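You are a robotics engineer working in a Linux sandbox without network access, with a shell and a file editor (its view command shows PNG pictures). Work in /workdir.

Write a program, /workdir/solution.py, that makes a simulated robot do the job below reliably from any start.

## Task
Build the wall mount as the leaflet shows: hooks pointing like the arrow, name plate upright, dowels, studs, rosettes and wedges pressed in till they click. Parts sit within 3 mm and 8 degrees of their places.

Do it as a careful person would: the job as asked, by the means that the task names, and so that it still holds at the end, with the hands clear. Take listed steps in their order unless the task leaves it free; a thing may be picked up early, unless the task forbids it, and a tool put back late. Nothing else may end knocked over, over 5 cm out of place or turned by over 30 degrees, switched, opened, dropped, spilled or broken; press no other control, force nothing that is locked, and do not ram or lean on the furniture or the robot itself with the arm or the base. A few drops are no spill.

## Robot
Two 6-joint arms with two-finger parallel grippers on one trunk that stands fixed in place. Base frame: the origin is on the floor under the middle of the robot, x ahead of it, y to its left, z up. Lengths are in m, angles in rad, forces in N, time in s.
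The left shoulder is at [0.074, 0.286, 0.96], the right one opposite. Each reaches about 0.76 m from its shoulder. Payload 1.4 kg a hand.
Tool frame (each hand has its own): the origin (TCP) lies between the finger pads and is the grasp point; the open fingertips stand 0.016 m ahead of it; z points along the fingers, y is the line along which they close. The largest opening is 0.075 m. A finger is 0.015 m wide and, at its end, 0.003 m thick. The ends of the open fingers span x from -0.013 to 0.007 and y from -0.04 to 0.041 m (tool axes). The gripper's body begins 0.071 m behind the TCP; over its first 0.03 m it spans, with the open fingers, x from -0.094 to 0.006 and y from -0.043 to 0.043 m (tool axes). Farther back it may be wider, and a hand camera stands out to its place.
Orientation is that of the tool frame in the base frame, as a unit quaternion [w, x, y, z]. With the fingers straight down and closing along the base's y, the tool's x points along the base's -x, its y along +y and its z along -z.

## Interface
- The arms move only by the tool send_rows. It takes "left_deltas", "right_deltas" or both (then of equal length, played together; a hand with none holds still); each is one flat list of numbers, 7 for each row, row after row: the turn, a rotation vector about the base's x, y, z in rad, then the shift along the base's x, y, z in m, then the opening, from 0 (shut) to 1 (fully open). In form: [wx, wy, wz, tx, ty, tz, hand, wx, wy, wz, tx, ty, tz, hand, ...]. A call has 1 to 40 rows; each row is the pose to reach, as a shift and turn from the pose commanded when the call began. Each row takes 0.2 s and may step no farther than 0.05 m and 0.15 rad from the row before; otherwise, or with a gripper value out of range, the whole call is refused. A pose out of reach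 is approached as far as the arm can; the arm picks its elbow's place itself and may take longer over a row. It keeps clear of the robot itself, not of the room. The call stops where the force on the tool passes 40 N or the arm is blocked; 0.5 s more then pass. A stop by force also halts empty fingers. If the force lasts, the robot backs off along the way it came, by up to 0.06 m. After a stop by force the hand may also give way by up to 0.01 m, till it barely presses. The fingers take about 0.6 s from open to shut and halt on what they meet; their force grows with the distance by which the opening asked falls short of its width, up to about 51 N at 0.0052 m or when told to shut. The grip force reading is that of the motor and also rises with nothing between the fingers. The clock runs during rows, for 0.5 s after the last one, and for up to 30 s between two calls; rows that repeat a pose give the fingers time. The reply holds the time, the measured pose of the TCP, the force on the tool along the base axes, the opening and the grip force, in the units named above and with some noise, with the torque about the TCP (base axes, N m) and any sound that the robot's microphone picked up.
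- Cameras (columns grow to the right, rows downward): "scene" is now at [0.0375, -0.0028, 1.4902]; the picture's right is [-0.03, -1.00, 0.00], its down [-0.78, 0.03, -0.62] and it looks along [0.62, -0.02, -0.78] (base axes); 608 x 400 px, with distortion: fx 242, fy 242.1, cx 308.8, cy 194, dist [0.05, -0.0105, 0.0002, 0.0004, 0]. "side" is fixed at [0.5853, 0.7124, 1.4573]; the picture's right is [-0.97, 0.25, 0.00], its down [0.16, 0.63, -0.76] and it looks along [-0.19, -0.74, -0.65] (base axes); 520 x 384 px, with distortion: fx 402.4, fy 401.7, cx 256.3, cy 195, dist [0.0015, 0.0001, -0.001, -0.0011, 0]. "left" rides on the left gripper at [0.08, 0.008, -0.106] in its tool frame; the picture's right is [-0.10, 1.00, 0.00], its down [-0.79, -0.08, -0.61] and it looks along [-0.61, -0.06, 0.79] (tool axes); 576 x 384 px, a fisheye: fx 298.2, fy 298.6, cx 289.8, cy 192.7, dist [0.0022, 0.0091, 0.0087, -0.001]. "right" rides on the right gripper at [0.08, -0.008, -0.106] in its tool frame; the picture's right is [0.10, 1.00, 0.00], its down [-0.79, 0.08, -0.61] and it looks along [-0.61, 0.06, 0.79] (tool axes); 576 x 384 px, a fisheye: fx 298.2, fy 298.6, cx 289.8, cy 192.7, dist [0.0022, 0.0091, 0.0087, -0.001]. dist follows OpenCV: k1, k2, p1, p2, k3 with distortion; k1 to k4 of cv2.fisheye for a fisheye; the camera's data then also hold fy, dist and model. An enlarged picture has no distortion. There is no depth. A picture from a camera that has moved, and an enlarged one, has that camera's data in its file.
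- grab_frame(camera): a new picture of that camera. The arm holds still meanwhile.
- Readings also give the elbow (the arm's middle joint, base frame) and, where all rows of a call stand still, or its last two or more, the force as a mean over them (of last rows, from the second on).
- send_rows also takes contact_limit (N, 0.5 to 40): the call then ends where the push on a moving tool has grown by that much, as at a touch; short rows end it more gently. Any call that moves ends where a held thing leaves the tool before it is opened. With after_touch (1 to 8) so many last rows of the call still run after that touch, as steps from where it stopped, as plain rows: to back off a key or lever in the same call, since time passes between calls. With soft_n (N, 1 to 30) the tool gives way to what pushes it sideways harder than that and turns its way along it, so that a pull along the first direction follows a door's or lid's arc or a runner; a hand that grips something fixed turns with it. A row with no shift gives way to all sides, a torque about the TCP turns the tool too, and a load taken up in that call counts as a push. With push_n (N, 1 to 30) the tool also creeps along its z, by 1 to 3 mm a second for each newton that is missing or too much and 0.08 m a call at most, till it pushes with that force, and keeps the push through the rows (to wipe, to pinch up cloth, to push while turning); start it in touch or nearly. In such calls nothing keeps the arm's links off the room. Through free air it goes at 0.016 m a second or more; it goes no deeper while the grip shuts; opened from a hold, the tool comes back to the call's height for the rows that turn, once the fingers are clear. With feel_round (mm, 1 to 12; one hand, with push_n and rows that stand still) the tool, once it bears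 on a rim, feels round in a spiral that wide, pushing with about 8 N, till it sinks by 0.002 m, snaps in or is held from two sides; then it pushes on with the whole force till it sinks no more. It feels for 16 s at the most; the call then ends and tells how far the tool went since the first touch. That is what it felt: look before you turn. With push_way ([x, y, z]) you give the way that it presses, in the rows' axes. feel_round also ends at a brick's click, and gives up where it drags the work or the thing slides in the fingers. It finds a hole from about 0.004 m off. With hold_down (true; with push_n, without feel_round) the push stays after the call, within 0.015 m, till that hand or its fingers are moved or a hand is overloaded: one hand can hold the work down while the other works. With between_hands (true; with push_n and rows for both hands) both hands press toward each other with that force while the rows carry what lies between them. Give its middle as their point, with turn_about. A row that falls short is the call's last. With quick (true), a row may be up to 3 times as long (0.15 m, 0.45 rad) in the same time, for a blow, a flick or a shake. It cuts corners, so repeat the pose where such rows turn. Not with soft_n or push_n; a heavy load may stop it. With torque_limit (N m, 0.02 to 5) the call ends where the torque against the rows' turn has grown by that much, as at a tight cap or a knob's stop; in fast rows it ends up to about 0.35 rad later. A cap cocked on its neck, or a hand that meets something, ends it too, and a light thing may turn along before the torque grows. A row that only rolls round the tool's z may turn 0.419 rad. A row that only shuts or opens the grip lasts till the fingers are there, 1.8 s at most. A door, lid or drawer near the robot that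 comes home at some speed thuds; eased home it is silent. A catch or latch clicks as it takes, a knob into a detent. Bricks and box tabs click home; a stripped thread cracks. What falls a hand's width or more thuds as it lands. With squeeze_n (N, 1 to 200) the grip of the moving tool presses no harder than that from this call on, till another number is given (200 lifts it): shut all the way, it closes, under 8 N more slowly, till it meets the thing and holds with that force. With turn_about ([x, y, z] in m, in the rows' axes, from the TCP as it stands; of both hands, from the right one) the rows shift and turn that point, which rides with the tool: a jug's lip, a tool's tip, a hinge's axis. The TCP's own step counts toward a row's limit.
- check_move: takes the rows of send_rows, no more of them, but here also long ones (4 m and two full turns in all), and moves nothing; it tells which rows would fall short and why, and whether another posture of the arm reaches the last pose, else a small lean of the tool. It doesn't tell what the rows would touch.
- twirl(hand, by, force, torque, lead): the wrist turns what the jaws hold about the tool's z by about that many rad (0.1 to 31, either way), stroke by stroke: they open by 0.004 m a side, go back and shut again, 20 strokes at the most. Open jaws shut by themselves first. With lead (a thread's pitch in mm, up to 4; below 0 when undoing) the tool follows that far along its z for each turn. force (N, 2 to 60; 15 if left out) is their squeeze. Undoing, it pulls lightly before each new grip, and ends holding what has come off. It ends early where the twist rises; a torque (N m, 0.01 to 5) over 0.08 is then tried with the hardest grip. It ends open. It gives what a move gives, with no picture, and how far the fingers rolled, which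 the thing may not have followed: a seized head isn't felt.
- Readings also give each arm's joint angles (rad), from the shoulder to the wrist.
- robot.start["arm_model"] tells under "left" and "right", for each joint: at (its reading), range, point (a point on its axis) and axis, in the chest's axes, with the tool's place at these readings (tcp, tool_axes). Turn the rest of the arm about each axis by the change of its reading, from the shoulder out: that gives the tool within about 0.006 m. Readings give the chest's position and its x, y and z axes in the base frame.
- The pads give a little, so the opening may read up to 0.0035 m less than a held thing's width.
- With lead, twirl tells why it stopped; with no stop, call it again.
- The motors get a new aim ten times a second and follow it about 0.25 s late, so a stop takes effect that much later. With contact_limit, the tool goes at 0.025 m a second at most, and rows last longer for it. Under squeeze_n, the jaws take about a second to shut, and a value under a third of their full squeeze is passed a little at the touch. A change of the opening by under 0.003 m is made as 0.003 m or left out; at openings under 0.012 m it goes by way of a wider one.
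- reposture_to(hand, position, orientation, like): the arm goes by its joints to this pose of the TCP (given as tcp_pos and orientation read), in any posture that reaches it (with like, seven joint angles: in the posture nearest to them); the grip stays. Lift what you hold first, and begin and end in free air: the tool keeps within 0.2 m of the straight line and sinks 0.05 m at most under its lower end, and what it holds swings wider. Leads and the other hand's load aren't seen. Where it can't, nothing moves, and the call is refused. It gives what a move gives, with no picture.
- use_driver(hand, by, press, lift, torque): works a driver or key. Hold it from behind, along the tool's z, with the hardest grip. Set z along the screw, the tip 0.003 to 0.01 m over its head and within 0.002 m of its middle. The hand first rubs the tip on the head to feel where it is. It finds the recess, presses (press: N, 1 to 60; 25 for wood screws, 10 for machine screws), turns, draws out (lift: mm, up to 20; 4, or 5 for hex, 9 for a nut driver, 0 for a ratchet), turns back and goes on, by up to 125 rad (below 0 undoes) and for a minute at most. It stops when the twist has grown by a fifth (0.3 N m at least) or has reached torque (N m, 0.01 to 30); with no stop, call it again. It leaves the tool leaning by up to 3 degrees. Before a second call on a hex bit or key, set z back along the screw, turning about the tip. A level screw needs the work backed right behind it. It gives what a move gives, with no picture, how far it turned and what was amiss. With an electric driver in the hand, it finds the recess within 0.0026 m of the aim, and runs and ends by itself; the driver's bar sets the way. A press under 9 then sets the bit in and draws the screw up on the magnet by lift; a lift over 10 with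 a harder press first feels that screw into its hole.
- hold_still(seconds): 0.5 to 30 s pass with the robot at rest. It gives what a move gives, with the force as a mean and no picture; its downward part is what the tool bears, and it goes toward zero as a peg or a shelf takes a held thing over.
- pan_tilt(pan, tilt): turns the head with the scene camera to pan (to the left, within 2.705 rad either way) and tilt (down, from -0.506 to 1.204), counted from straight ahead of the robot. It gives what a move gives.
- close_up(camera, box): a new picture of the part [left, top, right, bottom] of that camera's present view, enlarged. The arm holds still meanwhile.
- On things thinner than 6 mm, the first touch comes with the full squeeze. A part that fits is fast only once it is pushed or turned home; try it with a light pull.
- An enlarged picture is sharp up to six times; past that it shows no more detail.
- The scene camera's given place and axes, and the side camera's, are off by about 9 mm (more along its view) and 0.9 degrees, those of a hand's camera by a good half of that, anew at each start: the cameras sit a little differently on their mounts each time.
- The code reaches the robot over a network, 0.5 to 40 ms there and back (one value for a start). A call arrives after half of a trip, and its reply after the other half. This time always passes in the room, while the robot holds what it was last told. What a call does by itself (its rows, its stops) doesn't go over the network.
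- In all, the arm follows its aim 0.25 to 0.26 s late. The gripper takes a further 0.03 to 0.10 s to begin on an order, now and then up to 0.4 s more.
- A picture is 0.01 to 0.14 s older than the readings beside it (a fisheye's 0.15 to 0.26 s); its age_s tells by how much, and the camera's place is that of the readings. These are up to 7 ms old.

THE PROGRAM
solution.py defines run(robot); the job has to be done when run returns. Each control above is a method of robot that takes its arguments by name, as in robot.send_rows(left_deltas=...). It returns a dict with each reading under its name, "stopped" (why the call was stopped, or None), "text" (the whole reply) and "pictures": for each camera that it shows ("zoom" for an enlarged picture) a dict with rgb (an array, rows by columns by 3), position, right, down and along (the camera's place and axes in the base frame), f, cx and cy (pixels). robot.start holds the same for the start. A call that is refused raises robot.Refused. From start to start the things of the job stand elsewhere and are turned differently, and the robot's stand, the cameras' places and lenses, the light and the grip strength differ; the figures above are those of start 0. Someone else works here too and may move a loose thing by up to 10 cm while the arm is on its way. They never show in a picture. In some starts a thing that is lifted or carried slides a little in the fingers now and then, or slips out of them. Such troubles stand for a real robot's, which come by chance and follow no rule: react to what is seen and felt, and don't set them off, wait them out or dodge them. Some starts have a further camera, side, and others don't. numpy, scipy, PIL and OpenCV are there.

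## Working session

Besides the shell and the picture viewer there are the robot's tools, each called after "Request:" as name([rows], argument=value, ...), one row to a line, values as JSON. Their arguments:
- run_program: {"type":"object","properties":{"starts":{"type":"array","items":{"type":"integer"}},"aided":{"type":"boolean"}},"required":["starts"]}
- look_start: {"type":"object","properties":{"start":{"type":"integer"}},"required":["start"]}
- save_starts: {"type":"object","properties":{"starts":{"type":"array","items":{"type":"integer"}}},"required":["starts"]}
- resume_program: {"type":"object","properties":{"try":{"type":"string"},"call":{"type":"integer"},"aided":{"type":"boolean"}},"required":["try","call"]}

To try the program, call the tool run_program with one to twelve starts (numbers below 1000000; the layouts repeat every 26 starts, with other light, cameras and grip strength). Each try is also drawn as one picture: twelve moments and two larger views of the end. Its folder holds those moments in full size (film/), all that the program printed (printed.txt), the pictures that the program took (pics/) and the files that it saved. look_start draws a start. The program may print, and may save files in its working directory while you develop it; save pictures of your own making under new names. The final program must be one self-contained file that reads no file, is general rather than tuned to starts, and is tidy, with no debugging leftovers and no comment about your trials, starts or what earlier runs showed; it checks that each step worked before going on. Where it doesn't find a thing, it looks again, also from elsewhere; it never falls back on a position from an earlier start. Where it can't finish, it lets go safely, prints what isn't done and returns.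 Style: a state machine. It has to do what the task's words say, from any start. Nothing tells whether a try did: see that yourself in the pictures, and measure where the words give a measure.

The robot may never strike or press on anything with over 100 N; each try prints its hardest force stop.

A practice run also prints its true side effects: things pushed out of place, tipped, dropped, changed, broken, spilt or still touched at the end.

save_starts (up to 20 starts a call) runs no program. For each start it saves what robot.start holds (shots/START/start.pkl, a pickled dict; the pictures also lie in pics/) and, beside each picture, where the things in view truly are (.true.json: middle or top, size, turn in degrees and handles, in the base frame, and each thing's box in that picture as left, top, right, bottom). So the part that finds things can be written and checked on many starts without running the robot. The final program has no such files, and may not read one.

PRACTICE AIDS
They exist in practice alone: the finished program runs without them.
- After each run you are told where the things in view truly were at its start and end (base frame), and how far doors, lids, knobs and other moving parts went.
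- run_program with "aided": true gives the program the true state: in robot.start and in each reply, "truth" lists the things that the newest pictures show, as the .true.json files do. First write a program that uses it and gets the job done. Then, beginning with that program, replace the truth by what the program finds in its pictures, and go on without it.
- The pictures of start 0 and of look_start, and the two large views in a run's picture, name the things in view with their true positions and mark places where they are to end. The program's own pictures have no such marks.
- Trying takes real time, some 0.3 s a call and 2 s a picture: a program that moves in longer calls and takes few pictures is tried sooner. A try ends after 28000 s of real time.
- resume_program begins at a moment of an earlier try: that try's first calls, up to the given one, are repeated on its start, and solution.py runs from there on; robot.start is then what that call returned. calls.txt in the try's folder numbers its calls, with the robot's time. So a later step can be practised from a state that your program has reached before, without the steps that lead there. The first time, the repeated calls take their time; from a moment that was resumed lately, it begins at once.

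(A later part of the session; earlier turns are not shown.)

```bash
cd /workdir; grep -n -E "SAY|^plan|^press|heard|^release|BLOCKED" runs/033_start22/log.txt | cut -c1-210 | sed -n 1,140p
```

```text
121:plan right 1.454 width 12.0 ('+30/-75', 7.0, array([-195.2, -263.8,    0. ])) ('+30/15', 7.0, array([ 79., -75.,   6.])) grip [-4.634  0.    33.026]
173:  #66 t127 right 15 {'contact_limit': 31} at [ 74.9 -75.1  39.1] F [1.3, 0.7, -0.3] gap 10.4/55 heard: snap
190:plan left 1.554 width 12.0 ('+40/-60', 7.0, array([-133.1, -236.1,    0. ])) ('+40/-60', 7.0, array([79., 75.,  6.])) grip [-5.354  0.    34.825]
231:release at [79. 75.  9.] +40/0 True
280:press left +25/58 [76.403 79.394 55.86 ]
309:press left +25/75 [74.968 77.116 55.583]
351:press left +25/75 [74.968 77.116 55.583]
388:press left +25/75 [74.968 77.116 55.583]
417:  #163 t338 left 14 {'contact_limit': 36} at [76.2 77.6 55.5] F [-1.6, 0.2, -0.3] gap 0.0/43 heard: snap
433:plan right 1.013 width 12.0 ('-5/-45', 7.0, array([-169.1, -356. ,    0. ])) ('-5/-75', 7.0, array([-79., -75.,   6.])) grip [ 1.955  0.    33.871]
492:  #195 t384 right 15 {'contact_limit': 31} at [-78.2 -75.4  39.6] F [0.3, 0.0, -1.2] gap 10.4/55 heard: snap
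509:plan right 1.582 width 12.0 ('+35/0', 7.0, array([ 131., -233.,  -11.])) ('+35/-0', 7.0, array([-79.,  75.,   6.])) grip [-3.605  0.    35.021]
566:  #226 t433 right 15 {'contact_limit': 31} at [-82.2  74.5  39.3] F [-2.2, -0.8, 0.6] gap 10.4/54 heard: snap
583:plan right 1.06 width 40.0 ('+15/-0', 7.0, array([ -20.1, -244.8,    0.2])) ('+15/-0', 7.0, array([  0., -75.,  19.])) grip [-14.854   0.     19.98 ]
660:plan left 1.061 width 40.0 ('+15/-0', 7.0, array([-20. , 245.1,   0.2])) ('+15/-0', 7.0, array([ 0., 75., 19.])) grip [-20.65    0.     21.427]
760:plan right 1.528 width 32.0 ('+30/74', 7.0, array([-182.8,  -30.9,    0.1])) ('+30/90', 7.0, array([ 0.,  0., 19.])) grip [  0.    -11.219  20.075]
835:plan right 2.278 width 14.0 ('+20/120', 7.0, array([-124.9,  -87.9,    0. ])) ('+20/30', 4.5, array([  0., -31.,   9.])) grip [-0.986  0.    37.943]
891:  #348 t629 right 15 {'contact_limit': 31} at [ -1.2 -30.8  47.8] F [-2.0, -1.3, -1.1] gap 12.2/56 heard: snap
908:plan left 2.625 width 14.0 ('-30/-105', 7.0, array([-136.9,  260.2,    0. ])) ('-30/90', 4.5, array([ 0., 31.,  9.])) grip [ 4.085  0.    37.075]
971:  #381 t684 left 15 {'contact_limit': 31} at [ 0.2 35.4 45.9] F [0.9, -0.1, -1.0] gap 12.5/55 heard: snap
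988:plan right 1.694 width 28.0 ('-5/-45', 7.0, array([-185.2, -318. ,    0. ])) ('-5/-75', 7.0, array([   0., -135.,    8.])) grip [-1.401 -0.    30.17 ]
1061:  #419 t736 right 15 {'contact_limit': 31} at [   0.1 -133.2   38.8] F [-1.1, 0.1, 1.1] gap 26.3/55 heard: snap
1078:plan right 3.748 width 28.0 ('-5/9', 7.0, array([-126.9, -158.1,   14. ])) ('+35/90', 7.0, array([-56. , -10. ,  22.7])) grip [-10.871   0.     15.455]
1156:plan left 1.915 width 28.0 ('+41/-90', 7.0, array([-56.1, -11.2,  23.2])) ('-10/-120', 7.0, array([  0., 135.,   8.])) grip [-0.291  0.    30.244]
1220:  #486 t835 left 15 {'contact_limit': 31} at [  0.6 134.8  38.1] F [1.2, -0.4, 2.9] gap 26.3/55 heard: snap
1237:plan left 1.994 width 24.0 ('-45/-83', 4.5, array([-69.1, 346.3,   0. ])) ('-45/90', 7.0, array([44.4, 75. , 19. ])) grip [ 0.     7.071 34.607]
1320:plan left 2.387 width 19.0 ('-0/48', 7.0, array([-166.9,  374.2,    0. ])) ('+0/-120', 7.0, array([-156. ,   -6.9,    0. ])) grip [-3.5  0.  47.5]
1330:plan left 2.388 width 19.0 ('+4/48', 7.0, array([-163.8,  376.8,    0.9])) ('+0/-120', 7.0, array([-156. ,   -6.9,    0. ])) grip [-3.5  0.  47.5]
1412:plan right 1.186 width 19.0 ('+25/60', 7.0, array([-155.7,   -7.3,   -0.1])) ('+25/-0', 7.0, array([ 44.4, -75. ,  19. ])) grip [-7.548  0.    45.272]
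1493:plan left 1.181 width 40.0 ('-10/-98', 7.0, array([-13.9, 349.2,   0. ])) ('-10/90', 7.0, array([-37.6,  75. ,  19. ])) grip [ 8.     5.617 69.702]
1590:plan left 1.554 width 40.0 ('+45/-16', 7.0, array([113.1, 375.3,   0. ])) ('+45/-90', 7.0, array([-37.6, -75. ,  19. ])) grip [ 8.     6.364 69.314]
1662:SAY push: the hook stops short
1666:release at [-160.   -0.    0.] +44/-91 False
1728:plan right 1.027 width 19.0 ('+10/-1', 7.0, array([-160.4,    0.2,    0.3])) ('+10/-0', 7.0, array([-37.6, -75. ,  19. ])) grip [-4.633 -0.    46.876]
1832:plan right 2.067 width 18.0 ('+40/0', 7.0, array([-145.1, -378.1,    0. ])) ('+40/-0', 4.5, array([-53.5,  75. ,  19. ])) grip [-12.95   -0.     40.969]
1886:  #754 t1220 right 15 {'contact_limit': 31} at [-65.1  73.5  61.4] F [-1.6, -0.4, 1.4] gap 16.6/55 heard: snap
1903:plan right 2.067 width 18.0 ('+40/-0', 7.0, array([ -75. , -378.1,    0. ])) ('+40/-0', 4.5, array([-53.5, -75. ,  19. ])) grip [-12.95    0.     40.969]
1960:  #784 t1268 right 15 {'contact_limit': 31} at [-65.9 -76.5  60.4] F [-1.9, 0.0, 4.3] gap 16.9/55 heard: snap
1980:plan right 4.277 width 18.0 ('+40/-0', 7.0, array([  65.3, -378.2,    0. ])) ('+40/-0', 4.5, array([ 28.5, -75. ,  28. ])) grip [-12.95    0.     40.969]
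2040:press right +18/87 [ 23.025 -72.185  71.697]
2059:  #822 t1343 right 14 {'contact_limit': 36} at [ 25.8 -73.2  73. ] F [-1.6, -1.4, -0.1] gap 0.0/42 heard: snap
2076:plan right 6.177 width 7.0 ('-0/-90', 7.0, array([  -5., -378.,    0.])) ('+0/90', 7.0, array([-146.,    0.,    0.])) grip [-0.  -3.5 34.5]
2087:plan right 6.179 width 7.0 ('+4/-90', 7.0, array([  -3.2, -376.1,    9.8])) ('+0/90', 7.0, array([-146.,    0.,    0.])) grip [-0.  -3.5 34.5]
2135:SAY align: the hand or the wedge met something on the way down
2139:release at [-145. -378.    0.] -0/-90 False
2153:SAY align: the hand or the wedge met something on the way down
2157:release at [ -75. -378.    0.] -0/-90 False
2171:SAY align: the hand or the wedge met something on the way down
2201:SAY The wedge is not where it was taken to be.
2206:plan right 6.752 width 7.0 ('-32/-89', 7.0, array([ -74.3, -350.9,   21.6])) ('+50/-0', 7.0, array([-56.,   0.,  19.])) grip [ 0.    11.183 28.12 ]
2214:SAY The wedge is not where it was taken to be.
2220:plan right 6.177 width 18.0 ('-0/-3', 7.0, array([ -75.8, -364.5,   14. ])) ('+0/-0', 7.0, array([-146.,    0.,    0.])) grip [ 3.5  0.  34.5]
2228:SAY The wedge is not where it was taken to be.
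2233:plan right 6.459 width 7.0 ('-41/81', 7.0, array([ -77.5, -388.1,   21.5])) ('+45/-0', 7.0, array([-56.,   0.,  19.])) grip [ 0.    10.607 29.071]
2243:plan right 6.439 width 7.0 ('-43/89', 7.0, array([ -75.1, -388.7,   20.7])) ('+40/90', 7.0, array([-56.,   0.,  19.])) grip [-0.     9.95  29.969]
2257:SAY approach: the wedge has moved
2271:plan right 6.35 width 7.0 ('+35/-92', 7.0, array([ -75. , -384.9,   23. ])) ('-30/150', 7.0, array([-146.,    0.,    0.])) grip [-0.    -9.281 39.075]
2281:plan right 6.351 width 7.0 ('+35/-92', 7.0, array([ -75.5, -379.2,   22.7])) ('-30/150', 7.0, array([-146.,    0.,    0.])) grip [-0.    -4.085 34.075]
2331:release at [-145. -378.    0.] -39/90 False
2341:release at [-145. -378.    0.] -39/90 False
2367:BLOCKED
2390:BLOCKED
2413:BLOCKED
2437:BLOCKED
2469:BLOCKED
2492:BLOCKED
2515:BLOCKED
2518:SAY enter: the wedge does not go in
2522:release at [  -5. -378.    0.] -39/90 False
2546:BLOCKED
2576:BLOCKED
2599:BLOCKED
2629:BLOCKED
2652:BLOCKED
2675:BLOCKED
2698:BLOCKED
2701:SAY enter: the wedge does not go in
2705:release at [ -75. -378.    0.] -39/90 False
2743:BLOCKED
2766:BLOCKED
2789:BLOCKED
2819:BLOCKED
2832:SAY align: the fingers are 0.0 mm apart, which is not the part's width
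2836:SAY The wedge has left the fingers.
2861:plan right 6.784 width 7.0 ('-25/90', 7.0, array([ -75.6, -388.8,   20.2])) ('+55/-0', 7.0, array([-56.,   0.,  19.])) grip [ 0.     8.232 40.037]
2875:SAY approach: the wedge has moved
2889:plan right 6.762 width 7.0 ('+42/-90', 7.0, array([ -75.7, -387.2,   25.2])) ('-30/150', 7.0, array([-146.,    0.,    0.])) grip [ 0.    -3.933 27.812]
2899:plan right 6.543 width 7.0 ('-48/90', 7.0, array([ -75.9, -378.1,   23.8])) ('+25/-30', 7.0, array([-146.,    0.,    0.])) grip [-0.     2.111 42.808]
2909:plan right 6.784 width 7.0 ('+29/-91', 7.0, array([ -75.4, -385.7,   23.7])) ('-40/150', 7.0, array([-146.,    0.,    0.])) grip [ 0.    -4.883 27.041]
2923:SAY approach: the wedge has moved
2937:plan right 6.482 width 7.0 ('-49/91', 7.0, array([ -75.7, -376.1,   23.8])) ('+20/-30', 7.0, array([-146.,    0.,    0.])) grip [-0.     0.986 42.943]
2948:plan right 6.178 width 18.0 ('-2/0', 7.0, array([ -75.7, -360.8,   13.1])) ('+0/-0', 7.0, array([-146.,    0.,    0.])) grip [ 3.5  0.  34.5]
2959:plan right 6.177 width 18.0 ('+0/-4', 7.0, array([ -80.6, -363.2,   14. ])) ('+0/-0', 7.0, array([-146.,    0.,    0.])) grip [ 3.5  0.  34.5]
2973:SAY The wedge is not where it was taken to be.
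2978:plan right 7.15 width 7.0 ('+51/-91', 7.0, array([ -75.3, -388.8,   19.4])) ('-30/150', 7.0, array([-146.,    0.,    0.])) grip [-0.    -9.281 31.075]
2992:SAY approach: the wedge has moved
3006:plan right 6.675 width 7.0 ('-43/92', 7.0, array([ -74.7, -378.9,   20.3])) ('+35/-30', 7.0, array([-146.,    0.,    0.])) grip [ 0.     4.303 42.247]
3016:plan right 6.69 width 7.0 ('-51/90', 7.0, array([ -75.3, -385.9,   32.9])) ('+30/-30', 7.0, array([-146.,    0.,    0.])) grip [ 0.     3.219 42.575]
3113:plan left 4.276 width 18.0 ('+40/-120', 7.0, array([-135.9,   -4.4,    0.4])) ('+40/-0', 4.5, array([28.5, 75. , 28. ])) grip [-12.95   -0.     40.969]
3172:press left +18/-87 [23.025 72.185 71.697]
3199:  #1252 t2099 left 18 {'contact_limit': 31} at [23.9 72.8 72. ] F [-2.5, 0.8, 0.2] gap 0.0/42 heard: snap
3257:SAY Done.
```

```bash
cd /workdir; cat /tmp/new.txt; echo ---; cat /tmp/old.txt; echo ---; ps aux | grep -E "python|arm" | head; wc -l src/*.py
```

```text
021_start63 right e3 -0.5 first 2.3 rms 1.27 max 2.3 roundtrip 0.00 lost 3 10.2s
021_start64 right e3 -0.2 first 2.6 rms 1.35 max 2.6 roundtrip 0.00 lost 0 8.2s
021_start65 left e3 0.4 first 1.5 rms 1.45 max 2.5 roundtrip 0.00 lost 0 9.7s
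021_start65 right e3 3.2 first 2.6 rms 1.30 max 2.6 roundtrip 0.02 lost 3 8.5s
021_start67 left e3 -0.1 first 1.5 rms 1.03 max 2.1 roundtrip 0.00 lost 2 9.5s
021_start67 right e3 3.2 first 2.4 rms 1.36 max 2.7 roundtrip 0.01 lost 1 8.7s
021_start68 left e3 -3.1 first 1.7 rms 1.17 max 2.0 roundtrip 0.00 lost 2 9.7s
021_start68 right e3 -3.3 first 2.4 rms 1.21 max 2.4 roundtrip 0.00 lost 4 9.5s
021_start69 left e3 3.9 first 2.8 rms 1.17 max 2.8 roundtrip 0.02 lost 0 7.7s
021_start69 right e3 0.1 first 2.4 rms 1.32 max 2.4 roundtrip 0.00 lost 0 8.1s
021_start70 left e3 0.4 first 1.3 rms 0.96 max 1.8 roundtrip 0.00 lost 2 9.7s
021_start70 right e3 2.8 first 2.9 rms 1.22 max 2.9 roundtrip 0.02 lost 1 6.8s
022_start78 left e3 -0.4 first 1.8 rms 1.18 max 2.1 roundtrip 0.00 lost 0 9.0s
022_start78 right e3 1.1 first 2.7 rms 1.61 max 2.9 roundtrip 0.00 lost 0 8.6s
022_start79 left e3 2.7 first 2.1 rms 1.29 max 2.7 roundtrip 0.01 lost 0 7.4s
022_start79 right e3 1.2 first 2.2 rms 1.13 max 2.7 roundtrip 0.00 lost 0 9.4s
022_start82 left e3 2.9 first 1.3 rms 1.42 max 3.0 roundtrip 0.01 lost 1 7.9s
022_start82 right e3 1.9 first 2.4 rms 1.57 max 2.7 roundtrip 0.00 lost 2 7.4s
022_start83 left e3 -1.3 first 2.5 rms 1.21 max 3.2 roundtrip 0.00 lost 0 7.5s
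022_start83 right e3 -3.1 first 2.6 rms 1.38 max 2.9 roundtrip 0.01 lost 10 7.1s
022_start87 left e3 0.7 first 1.5 rms 1.08 max 2.0 roundtrip 0.00 lost 0 7.3s
022_start87 right e3 5.3 first 2.8 rms 1.50 max 3.1 roundtrip 0.04 lost 2 7.7s
022_start88 left e3 3.5 first 2.4 rms 1.43 max 2.6 roundtrip 0.00 lost 0 6.7s
022_start88 right e3 3.7 first 2.5 rms 1.14 max 2.5 roundtrip 0.04 lost 7 5.8s
022_start92 left e3 0.6 first 1.7 rms 1.18 max 2.2 roundtrip 0.00 lost 0 7.9s
022_start92 right e3 1.1 first 2.3 rms 1.55 max 3.2 roundtrip 0.00 lost 0 6.8s
033_start20 left e3 -0.4 first 2.3 rms 1.52 max 2.9 roundtrip 0.00 lost 1 7.1s
033_start20 right e3 -1.5 first 2.0 rms 1.22 max 2.3 roundtrip 0.00 lost 0 6.1s
033_start21 left e3 4.4 first 1.9 rms 1.23 max 2.7 roundtrip 0.05 lost 6 6.2s
033_start21 right e3 0.3 first 1.4 rms 1.27 max 2.8 roundtrip 0.00 lost 2 5.4s
033_start22 left e3 -2.0 first 2.7 rms 1.36 max 2.8 roundtrip 0.01 lost 2 7.8s
033_start22 right e3 3.1 first 2.2 rms 1.31 max 2.5 roundtrip 0.01 lost 0 6.6s
033_start23 right e3 -1.1 first 2.2 rms 1.22 max 2.4 roundtrip 0.00 lost 0 6.4s
033_start24 left e3 1.8 first 2.4 rms 1.31 max 2.4 roundtrip 0.00 lost 0 9.9s
033_start24 right e3 -2.6 first 1.9 rms 1.23 max 2.4 roundtrip 0.00 lost 4 6.0s
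033_start25 left e3 3.7 first 2.2 rms 1.24 max 2.3 roundtrip 0.00 lost 0 5.8s
033_start25 right e3 -5.6 first 1.9 rms 2.80 max 15.5 roundtrip 0.01 lost 17 8.8s
[2.1716 1.3295 2.9198]
---
021_start63 right e3 -0.4 first 2.3 rms 1.27 max 2.3 roundtrip 0.03 lost 0 6.2s
021_start64 right e3 -0.2 first 2.5 rms 1.36 max 2.7 roundtrip 0.03 lost 0 5.1s
021_start65 left e3 0.4 first 1.4 rms 1.45 max 2.6 roundtrip 0.05 lost 0 5.4s
021_start65 right e3 3.5 first 3.1 rms 1.59 max 3.1 roundtrip 0.03 lost 2 5.4s
021_start67 left e3 -0.0 first 1.5 rms 1.04 max 2.1 roundtrip 0.03 lost 2 4.6s
021_start67 right e3 3.4 first 2.7 rms 1.46 max 2.7 roundtrip 0.02 lost 0 5.5s
021_start68 left e3 -3.0 first 1.9 rms 1.19 max 2.1 roundtrip 0.05 lost 0 6.6s
021_start68 right e3 -3.2 first 2.3 rms 1.26 max 2.3 roundtrip 0.03 lost 0 5.8s
021_start69 left e3 4.1 first 3.0 rms 1.48 max 3.1 roundtrip 0.04 lost 0 6.8s
021_start69 right e3 0.1 first 2.5 rms 1.32 max 2.5 roundtrip 0.02 lost 0 5.5s
021_start70 left e3 0.5 first 1.3 rms 0.97 max 1.8 roundtrip 0.03 lost 1 5.8s
021_start70 right e3 3.0 first 2.7 rms 1.36 max 2.7 roundtrip 0.05 lost 0 5.1s
022_start78 left e3 -0.4 first 1.8 rms 1.18 max 2.1 roundtrip 0.02 lost 0 3.9s
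022_start78 right e3 1.2 first 2.8 rms 1.63 max 3.0 roundtrip 0.04 lost 0 4.7s
022_start79 left e3 2.9 first 2.2 rms 1.41 max 3.0 roundtrip 0.04 lost 0 4.4s
022_start79 right e3 1.2 first 2.1 rms 1.14 max 2.7 roundtrip 0.06 lost 0 5.4s
022_start82 left e3 3.0 first 1.5 rms 1.45 max 3.3 roundtrip 0.05 lost 1 5.5s
022_start82 right e3 2.0 first 2.4 rms 1.59 max 2.8 roundtrip 0.02 lost 0 4.7s
022_start83 left e3 -1.3 first 2.4 rms 1.23 max 3.1 roundtrip 0.03 lost 0 5.6s
022_start83 right e3 -2.8 first 2.9 rms 1.52 max 3.2 roundtrip 0.04 lost 0 4.4s
022_start87 left e3 0.8 first 1.5 rms 1.11 max 1.9 roundtrip 0.03 lost 0 4.3s
022_start87 right e3 5.6 first 3.0 rms 1.98 max 3.6 roundtrip 0.05 lost 1 5.7s
022_start88 left e3 3.6 first 2.5 rms 1.56 max 2.8 roundtrip 0.05 lost 0 5.4s
022_start88 right e3 3.8 first 2.9 rms 1.62 max 2.9 roundtrip 0.09 lost 0 5.4s
022_start92 left e3 0.6 first 1.7 rms 1.17 max 2.3 roundtrip 0.05 lost 0 4.2s
022_start92 right e3 1.2 first 2.5 rms 1.57 max 3.0 roundtrip 0.03 lost 0 4.2s
033_start20 left e3 -0.2 first 2.4 rms 1.55 max 2.9 roundtrip 0.04 lost 0 5.1s
033_start20 right e3 -1.5 first 2.2 rms 1.23 max 2.2 roundtrip 0.03 lost 0 4.6s
033_start21 left e3 4.6 first 3.5 rms 1.87 max 4.0 roundtrip 0.04 lost 5 5.0s
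033_start21 right e3 0.3 first 1.5 rms 1.30 max 2.8 roundtrip 0.03 lost 0 4.4s
033_start22 left e3 -1.8 first 2.7 rms 1.39 max 2.8 roundtrip 0.04 lost 0 4.9s
033_start22 right e3 3.3 first 2.8 rms 1.52 max 2.8 roundtrip 0.04 lost 0 5.3s
033_start23 right e3 -1.1 first 2.2 rms 1.27 max 2.5 roundtrip 0.05 lost 0 4.8s
033_start24 left e3 1.8 first 2.5 rms 1.28 max 2.5 roundtrip 0.03 lost 0 4.8s
033_start24 right e3 -2.4 first 1.8 rms 1.28 max 2.5 roundtrip 0.03 lost 1 4.7s
033_start25 left e3 3.9 first 2.9 rms 1.40 max 2.9 roundtrip 0.01 lost 0 6.3s
033_start25 right e3 -5.4 first 2.9 rms 3.08 max 13.3 roundtrip 0.08 lost 1 6.0s
[2.3533 1.4353 2.9979]
---
agent    16191  0.0  0.0   4320  2664 ?        S    17:26   0:00 grep -E python|arm
    19 src/00_head.py
    98 src/05_dev.py
    69 src/10_poses.py
   191 src/20_shapes.py
   224 src/30_views.py
    82 src/40_tray.py
   121 src/42_parts.py
    61 src/43_relief.py
    99 src/45_gripper.py
   168 src/46_grips.py
   222 src/50_arms.py
   343 src/55_finding.py
   297 src/58_planning.py
   234 src/60_rig.py
   189 src/62_holding.py
   119 src/65_bench.py
   588 src/70_job.py
  3124 total
```

```bash
cd /workdir; cat src/50_arms.py; cat exp/armC5.py
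```

```text
# ---------------------------------------------------------------- arms

LOWEST = np.array([-2.583, -1.536, 0.035, -1.536, 0.035, -2.059])
HIGHEST = np.array([3.019, 2.059, 3.054, 1.536, 3.107, 2.059])
SQUARE = np.array([0, 0, np.pi / 2, np.pi / 2, np.pi / 2, 0])
FULL_GAP = 0.075
# How far each joint gives, motor and gears together, for each newton metre.
GIVE = np.array([0.136, 0.176, 0.24, 3.3, 3.6, 3.4]) * DEG
# The elbow's angle at which the arm is straight, and the turns of the joints that bend it most cheaply.
STRAIGHT = np.arctan2(0.06, 0.245)
BENDING = np.array([0, -0.5, 1, -0.5, 0, 0])
MOST_LAG = np.repeat([6 * MM, 1.5 * DEG], 3)


def turns_about(axis, angles):
    cross = np.cross(np.eye(3), axis)
    angles = np.asarray(angles)[..., None, None]
    return np.eye(3) + np.sin(angles) * cross + (1 - np.cos(angles)) * (cross @ cross)


def bent(q, least):
    """These joint angles, with the elbow bent by that much at the least."""
    return q + np.maximum(STRAIGHT + least - q[..., 2:3], 0) * BENDING


class Linkage:
    """The drawn geometry of one arm, in the base frame. Poses and joint angles may come in stacks."""

    def __init__(self, side):
        self.side = side
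        self.axes = np.array([-EZ * side, EY, EY, EY, EX * side, EZ * side])
        self.points = np.array([(x, 0.3 * side, z) for x, z in (
            (0.06, 0.96), (0.08, 0.96), (0.08, 1.224), (0.325, 1.284), (0.325, 1.21), (0.325, 1.21))])
        self.tool = tool_pose((0.281, 0.3 * side, 1.0437))

    def chain(self, q):
        """The joints' axes and places, and the tool's pose."""
        T = np.broadcast_to(np.eye(4), q.shape[:-1] + (4, 4))
        axes, points = [], []
        for k, (axis, point) in enumerate(zip(self.axes, self.points)):
            axes.append(T[..., :3, :3] @ axis)
            points.append(T[..., :3, :3] @ point + T[..., :3, 3])
            R = turns_about(axis, q[..., k] - SQUARE[k])
            T = T @ pose(point - R @ point, R)
        return np.stack(axes, -2), np.stack(points, -2), T @ self.tool

    def joints(self, T):
        """The joint angles for a tool pose; the elbow comes out straight where the pose is too far."""
        x, z = T[..., :3, 0], T[..., :3, 2]
        wrist = T[..., :3, :] @ WRIST - self.points[0]
        outward = unit(wrist * (1, 1, 0))
        pitch = np.arctan2((z * outward).sum(-1), -z[..., 2])
        far = (wrist * outward).sum(-1) - 0.02 - 0.074 * np.sin(pitch)
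        high = wrist[..., 2] + 0.074 * np.cos(pitch)
        upper, lower = 0.264, np.hypot(0.245, 0.06)
        bend = np.arccos(np.clip((far ** 2 + high ** 2 - upper ** 2 - lower ** 2) / (2 * upper * lower), -1, 1))
        shoulder = np.pi / 2 - np.arctan2(high, far) - np.arctan2(lower * np.sin(bend), upper + lower * np.cos(bend))
        elbow = bend + STRAIGHT
        back = -np.cos(pitch)[..., None] * outward - np.sin(pitch)[..., None] * EZ
        swing = np.arcsin(np.clip((z * np.cross(EZ, outward)).sum(-1), -1, 1))
        roll = np.arctan2((x * np.cross(z, back)).sum(-1), (x * back).sum(-1))
        return np.stack([-self.side * np.arctan2(outward[..., 1], outward[..., 0]), shoulder, elbow,
                         np.pi - pitch - shoulder - elbow, np.pi / 2 + self.side * swing, -self.side * roll], -1)

    def moves(self, q):
        """The shift and turn of the tool for a small turn of each joint."""
        axes, points, tool = self.chain(q)
        return np.concatenate([np.cross(axes, tool[..., None, :3, 3] - points), axes], -1)

    def loads(self, q):
        """The torques with which the arm's weight bears on its joints."""
        axes, points, tool = self.chain(q)
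        weights = [(1, 1.3, points[..., 1:3, :].mean(-2)), (2, 1.0, points[..., 2:4, :].mean(-2)),
                   (3, 0.5, points[..., 3, :]), (4, 0.4, points[..., 4, :]),
                   (5, 0.7, tool[..., :3, :] @ np.array([-0.044, 0, -0.1, 1]))]
        return sum((np.cross(centre[..., None, :] - points, -9.8 * mass * EZ) * axes).sum(-1) * (np.arange(6) <= link)
                   for link, mass, centre in weights)


class Arm:
    """One arm, with what its camera has shown about the errors of its readings.

    The errors are the joints' zeros, the joints' give under load, a shift and turn of the arm's foot, and a shift
    of the tool that the joints are set to make so that it stays about where it is read in spite of their zeros.
    """
    USUAL = np.r_[np.zeros(6), (0, 0.04, 0.05, 0.3, 0.9, 0), np.zeros(3), (0, -1, 0), np.zeros(3)] * DEG
    SPREAD = np.r_[np.array([1, 1, 1, 2.5, 2, 2.5, 0.001, 0.02, 0.04, 0.12, 0.25, 0.001]) * DEG, np.full(3, 0.012),
                   np.array([0.2, 0.4, 0.3]) * DEG, np.full(3, 0.004)]

    def __init__(self, hand):
        self.hand = hand
        self.side = 1 if hand == "left" else -1
        self.linkage = Linkage(self.side)
        self.levers = self.linkage.moves(self.linkage.joints(tool_pose((0.35, 0.25 * self.side, 0.9))))[:, :3]
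        self.errors = self.USUAL.copy()
        self.base = np.eye(4)
        self.mount, self.mount_known = np.eye(4), False
        self.sightings = []
        self.offset = self.lag = np.zeros(6)
        self.opening = 1.0
        self.commanded = self.read = self.q = self.gap = None

    def take_readings(self, reply):
        w, *vector = reply[self.hand + "_orientation"]
        self.read = pose(reply[self.hand + "_tcp_pos"], Rotation.from_quat([*vector, w]).as_matrix())
        self.q = self.linkage.joints(self.read)
        self.gap = reply[self.hand + "_finger_gap"]

    def foot(self, errors):
        return nudged(self.base, errors[12:18], self.shoulder)

    def set_shift(self, errors):
        return errors[18:] - errors[:6] @ self.levers

    def pose_at(self, q, errors=None):
        """Where the tool is in the work frame when the joints read q."""
        errors = self.errors if errors is None else errors
        shifting = self.set_shift(errors) @ np.linalg.inv(self.linkage.moves(bent(q, 0.25)))[..., :3, :]
        true = q + errors[:6] + errors[6:12] * self.linkage.loads(q) + shifting
        return self.foot(errors) @ self.linkage.chain(true)[2]

    @property
    def tool(self):
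        """Where the tool is now, with the offset that the last look has shown."""
        return nudged(self.pose_at(self.q), self.offset)

    @property
    def aim(self):
        """Where the tool would be if the joints had reached their command."""
        return nudged(self.pose_at(self.linkage.joints(self.commanded)), self.offset)

    @property
    def calibrated(self):
        return len(self.sightings) >= 5

    @property
    def shoulder(self):
        return apply(self.base, self.linkage.points[0])

    @property
    def parked(self):
        """The readings at which the arm leaves the table to the other arm and to the head camera."""
        return self.linkage.joints(tool_pose((0.2, 0.43 * self.side, 1.04), 0.5 * self.side, 0.25))

    @property
    def platform(self):
        """The top corners of this arm's side of the robot's platform, shifted by the error of the readings there,
        for it is by its readings that the robot keeps the hand away from it."""
        q = self.linkage.joints(tool_pose((0.33, 0.25 * self.side, 0.8), 0, 0.6))
        error = (self.pose_at(q) - self.base @ self.linkage.chain(q)[2])[:3] @ CAMERA
        return apply(self.base, box_corners((-0.2, 0.169), (-0.08 * self.side, 0.44 * self.side), [0.865])) + error

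    def straight(self, A, B, stride):
        """The readings along a straight line of the tool."""
        far, turn = apart(A, B)
        shares = np.linspace(0, 1, int(max(far / stride, turn / 0.1)) + 2)[1:]
        return list(self.joints_for(np.array([nudged(between(A, B, share), -self.offset) for share in shares])))

    def raised(self, T, height):
        """T raised to a height, and moved to or from the shoulder as far as it takes to stay in reach."""
        return T if T[2, 3] >= height else self.within_reach(shifted(T, EZ * (height - T[2, 3])))

    def within_reach(self, T):
        inward = unit((self.shoulder - T[:3, 3]) * (1, 1, 0))
        poses = shifted(T, np.outer(np.outer(np.arange(60) * 5 * MM, (1, -1)), inward))
        return poses[(self.margin(poses) > 0.05).argmax()]

    def rough_joints(self, T):
        """About the readings at which the tool would be at T if the joints didn't give."""
        T = shifted(inverse(self.foot(self.errors)) @ T, -self.set_shift(self.errors))
        return self.linkage.joints(T) - self.errors[:6]

    @property
    def least_bend(self):
        """The elbow's bend below which the set shift takes more from the reach than the elbow adds to it."""
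        return np.sqrt(abs(self.set_shift(self.errors)[0]) / 0.129)

    def joints_for(self, T):
        """The readings at which the tool is at T."""
        wanted = self.rough_joints(T)
        q = bent(wanted - self.errors[6:12] * self.linkage.loads(wanted), 1.4 * self.least_bend)
        for _ in range(3):
            q = bent(q + wanted - self.rough_joints(self.pose_at(q)), 1.15 * self.least_bend + 0.03)
        return q

    def bearing(self, q, force):
        """The command with which the tool stays where the readings q put it, while it presses down with that force."""
        axes, points, tool = self.linkage.chain(q)
        torques = -force * np.cross(axes, apply(tool, EZ * TIP) - points)[:, 2]
        return q + torques * GIVE

    def margin(self, T):
        """The angle that is left to the nearest joint limit or to the wall with the tool at T; below zero out of reach."""
        q = self.rough_joints(T)
        q[..., 2] = LOWEST[2] - 0.21 + np.sqrt(np.maximum((q[..., 2] - STRAIGHT) ** 2 - 2 * self.least_bend ** 2, 0))
        return np.minimum(np.minimum(q - LOWEST, HIGHEST - q).min(-1), (T[..., 1, :] @ WRIST - WALL - 0.09) * 4)

    def make_up(self, goal, share):
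        """Lets the next moves make up for that share of how far the tool has missed this goal."""
        self.lag = np.clip(difference(self.aim, between(goal, self.tool, share)), -MOST_LAG, MOST_LAG)

    def run_up(self, goal, relief, cloud):
        """A shift up and aside from a goal that keeps a cloud of the tool's points clear of the relief and the tool in
        reach, and from which each of the big joints has some way to go, so that none of them sticks."""
        shifts = np.vstack([drum(0, 0, 5 * MM, [8 * MM]), EZ * 8 * MM])
        starts = shifted(goal, shifts)
        turns = np.abs(self.joints_for(starts) - self.joints_for(goal))[:, :3].min(1)
        room, margin = relief.clearance(apply(starts, cloud)), self.margin(starts)
        return shifts[(turns + 10 * np.minimum(room - 3 * MM, 0) + 0.2 * np.minimum(margin - 0.12, 0)).argmax()]

    def learn(self, tool):
        """Takes in that the tool has just been seen at this pose."""
        self.sightings.append((self.q, inverse(self.base) @ tool))
        q, seen = map(np.array, zip(*self.sightings[:10], *self.sightings[10:][-70:]))
        noise = np.repeat([0.7 * MM, 0.15 * DEG], 3)

        def misfit(x):
            off = difference(self.base @ seen, self.pose_at(q, self.USUAL + x * self.SPREAD)) / noise
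            return np.r_[(off / (1 + (off / 3) ** 2) ** 0.25).ravel(), x]

        start = (self.errors - self.USUAL) / self.SPREAD
        self.errors = self.USUAL + least_squares(misfit, start, max_nfev=8).x * self.SPREAD
from lib import *
D=pickle.load(open('/workdir/v/armdata.pkl','rb'))
R=[]
for d in D[::1]:
    if d['run'][:3] not in ('021','022','033') or len(d['sightings'])<45: continue
    a=Arm(d['hand']);a.base=d['base'];res=[];t=time.process_time()
    for k,(q,T) in enumerate(d['sightings'][:60]):
        a.q=q
        if k>=5: res.append(np.r_[difference(a.base@T,a.pose_at(q))[:3]/MM,q[2]])
        if k<12 or k%3==0: a.learn(a.base@T)
        else: a.sightings.append((q,T))
    res=np.array(res);n=np.linalg.norm(res[:,:3],axis=1)
    Q=np.array([s[0] for s in d['sightings']]);Ts=a.pose_at(Q);ok=a.margin(Ts)>.05
    rt=np.abs(difference(a.pose_at(a.joints_for(Ts)),Ts))[ok]
    R.append((n[:6].max(),np.sqrt((n**2).mean()),n.max()))
    print(d['run'],d['hand'],'e3 %.1f'%(a.errors[3]/DEG),'first %.1f rms %.2f max %.1f'%R[-1],'roundtrip %.2f'%(rt[:,:3].max()/MM),'lost',(a.margin(Ts)<.06).sum(),'%.1fs'%(time.process_time()-t))
print(np.mean(R,0))
```

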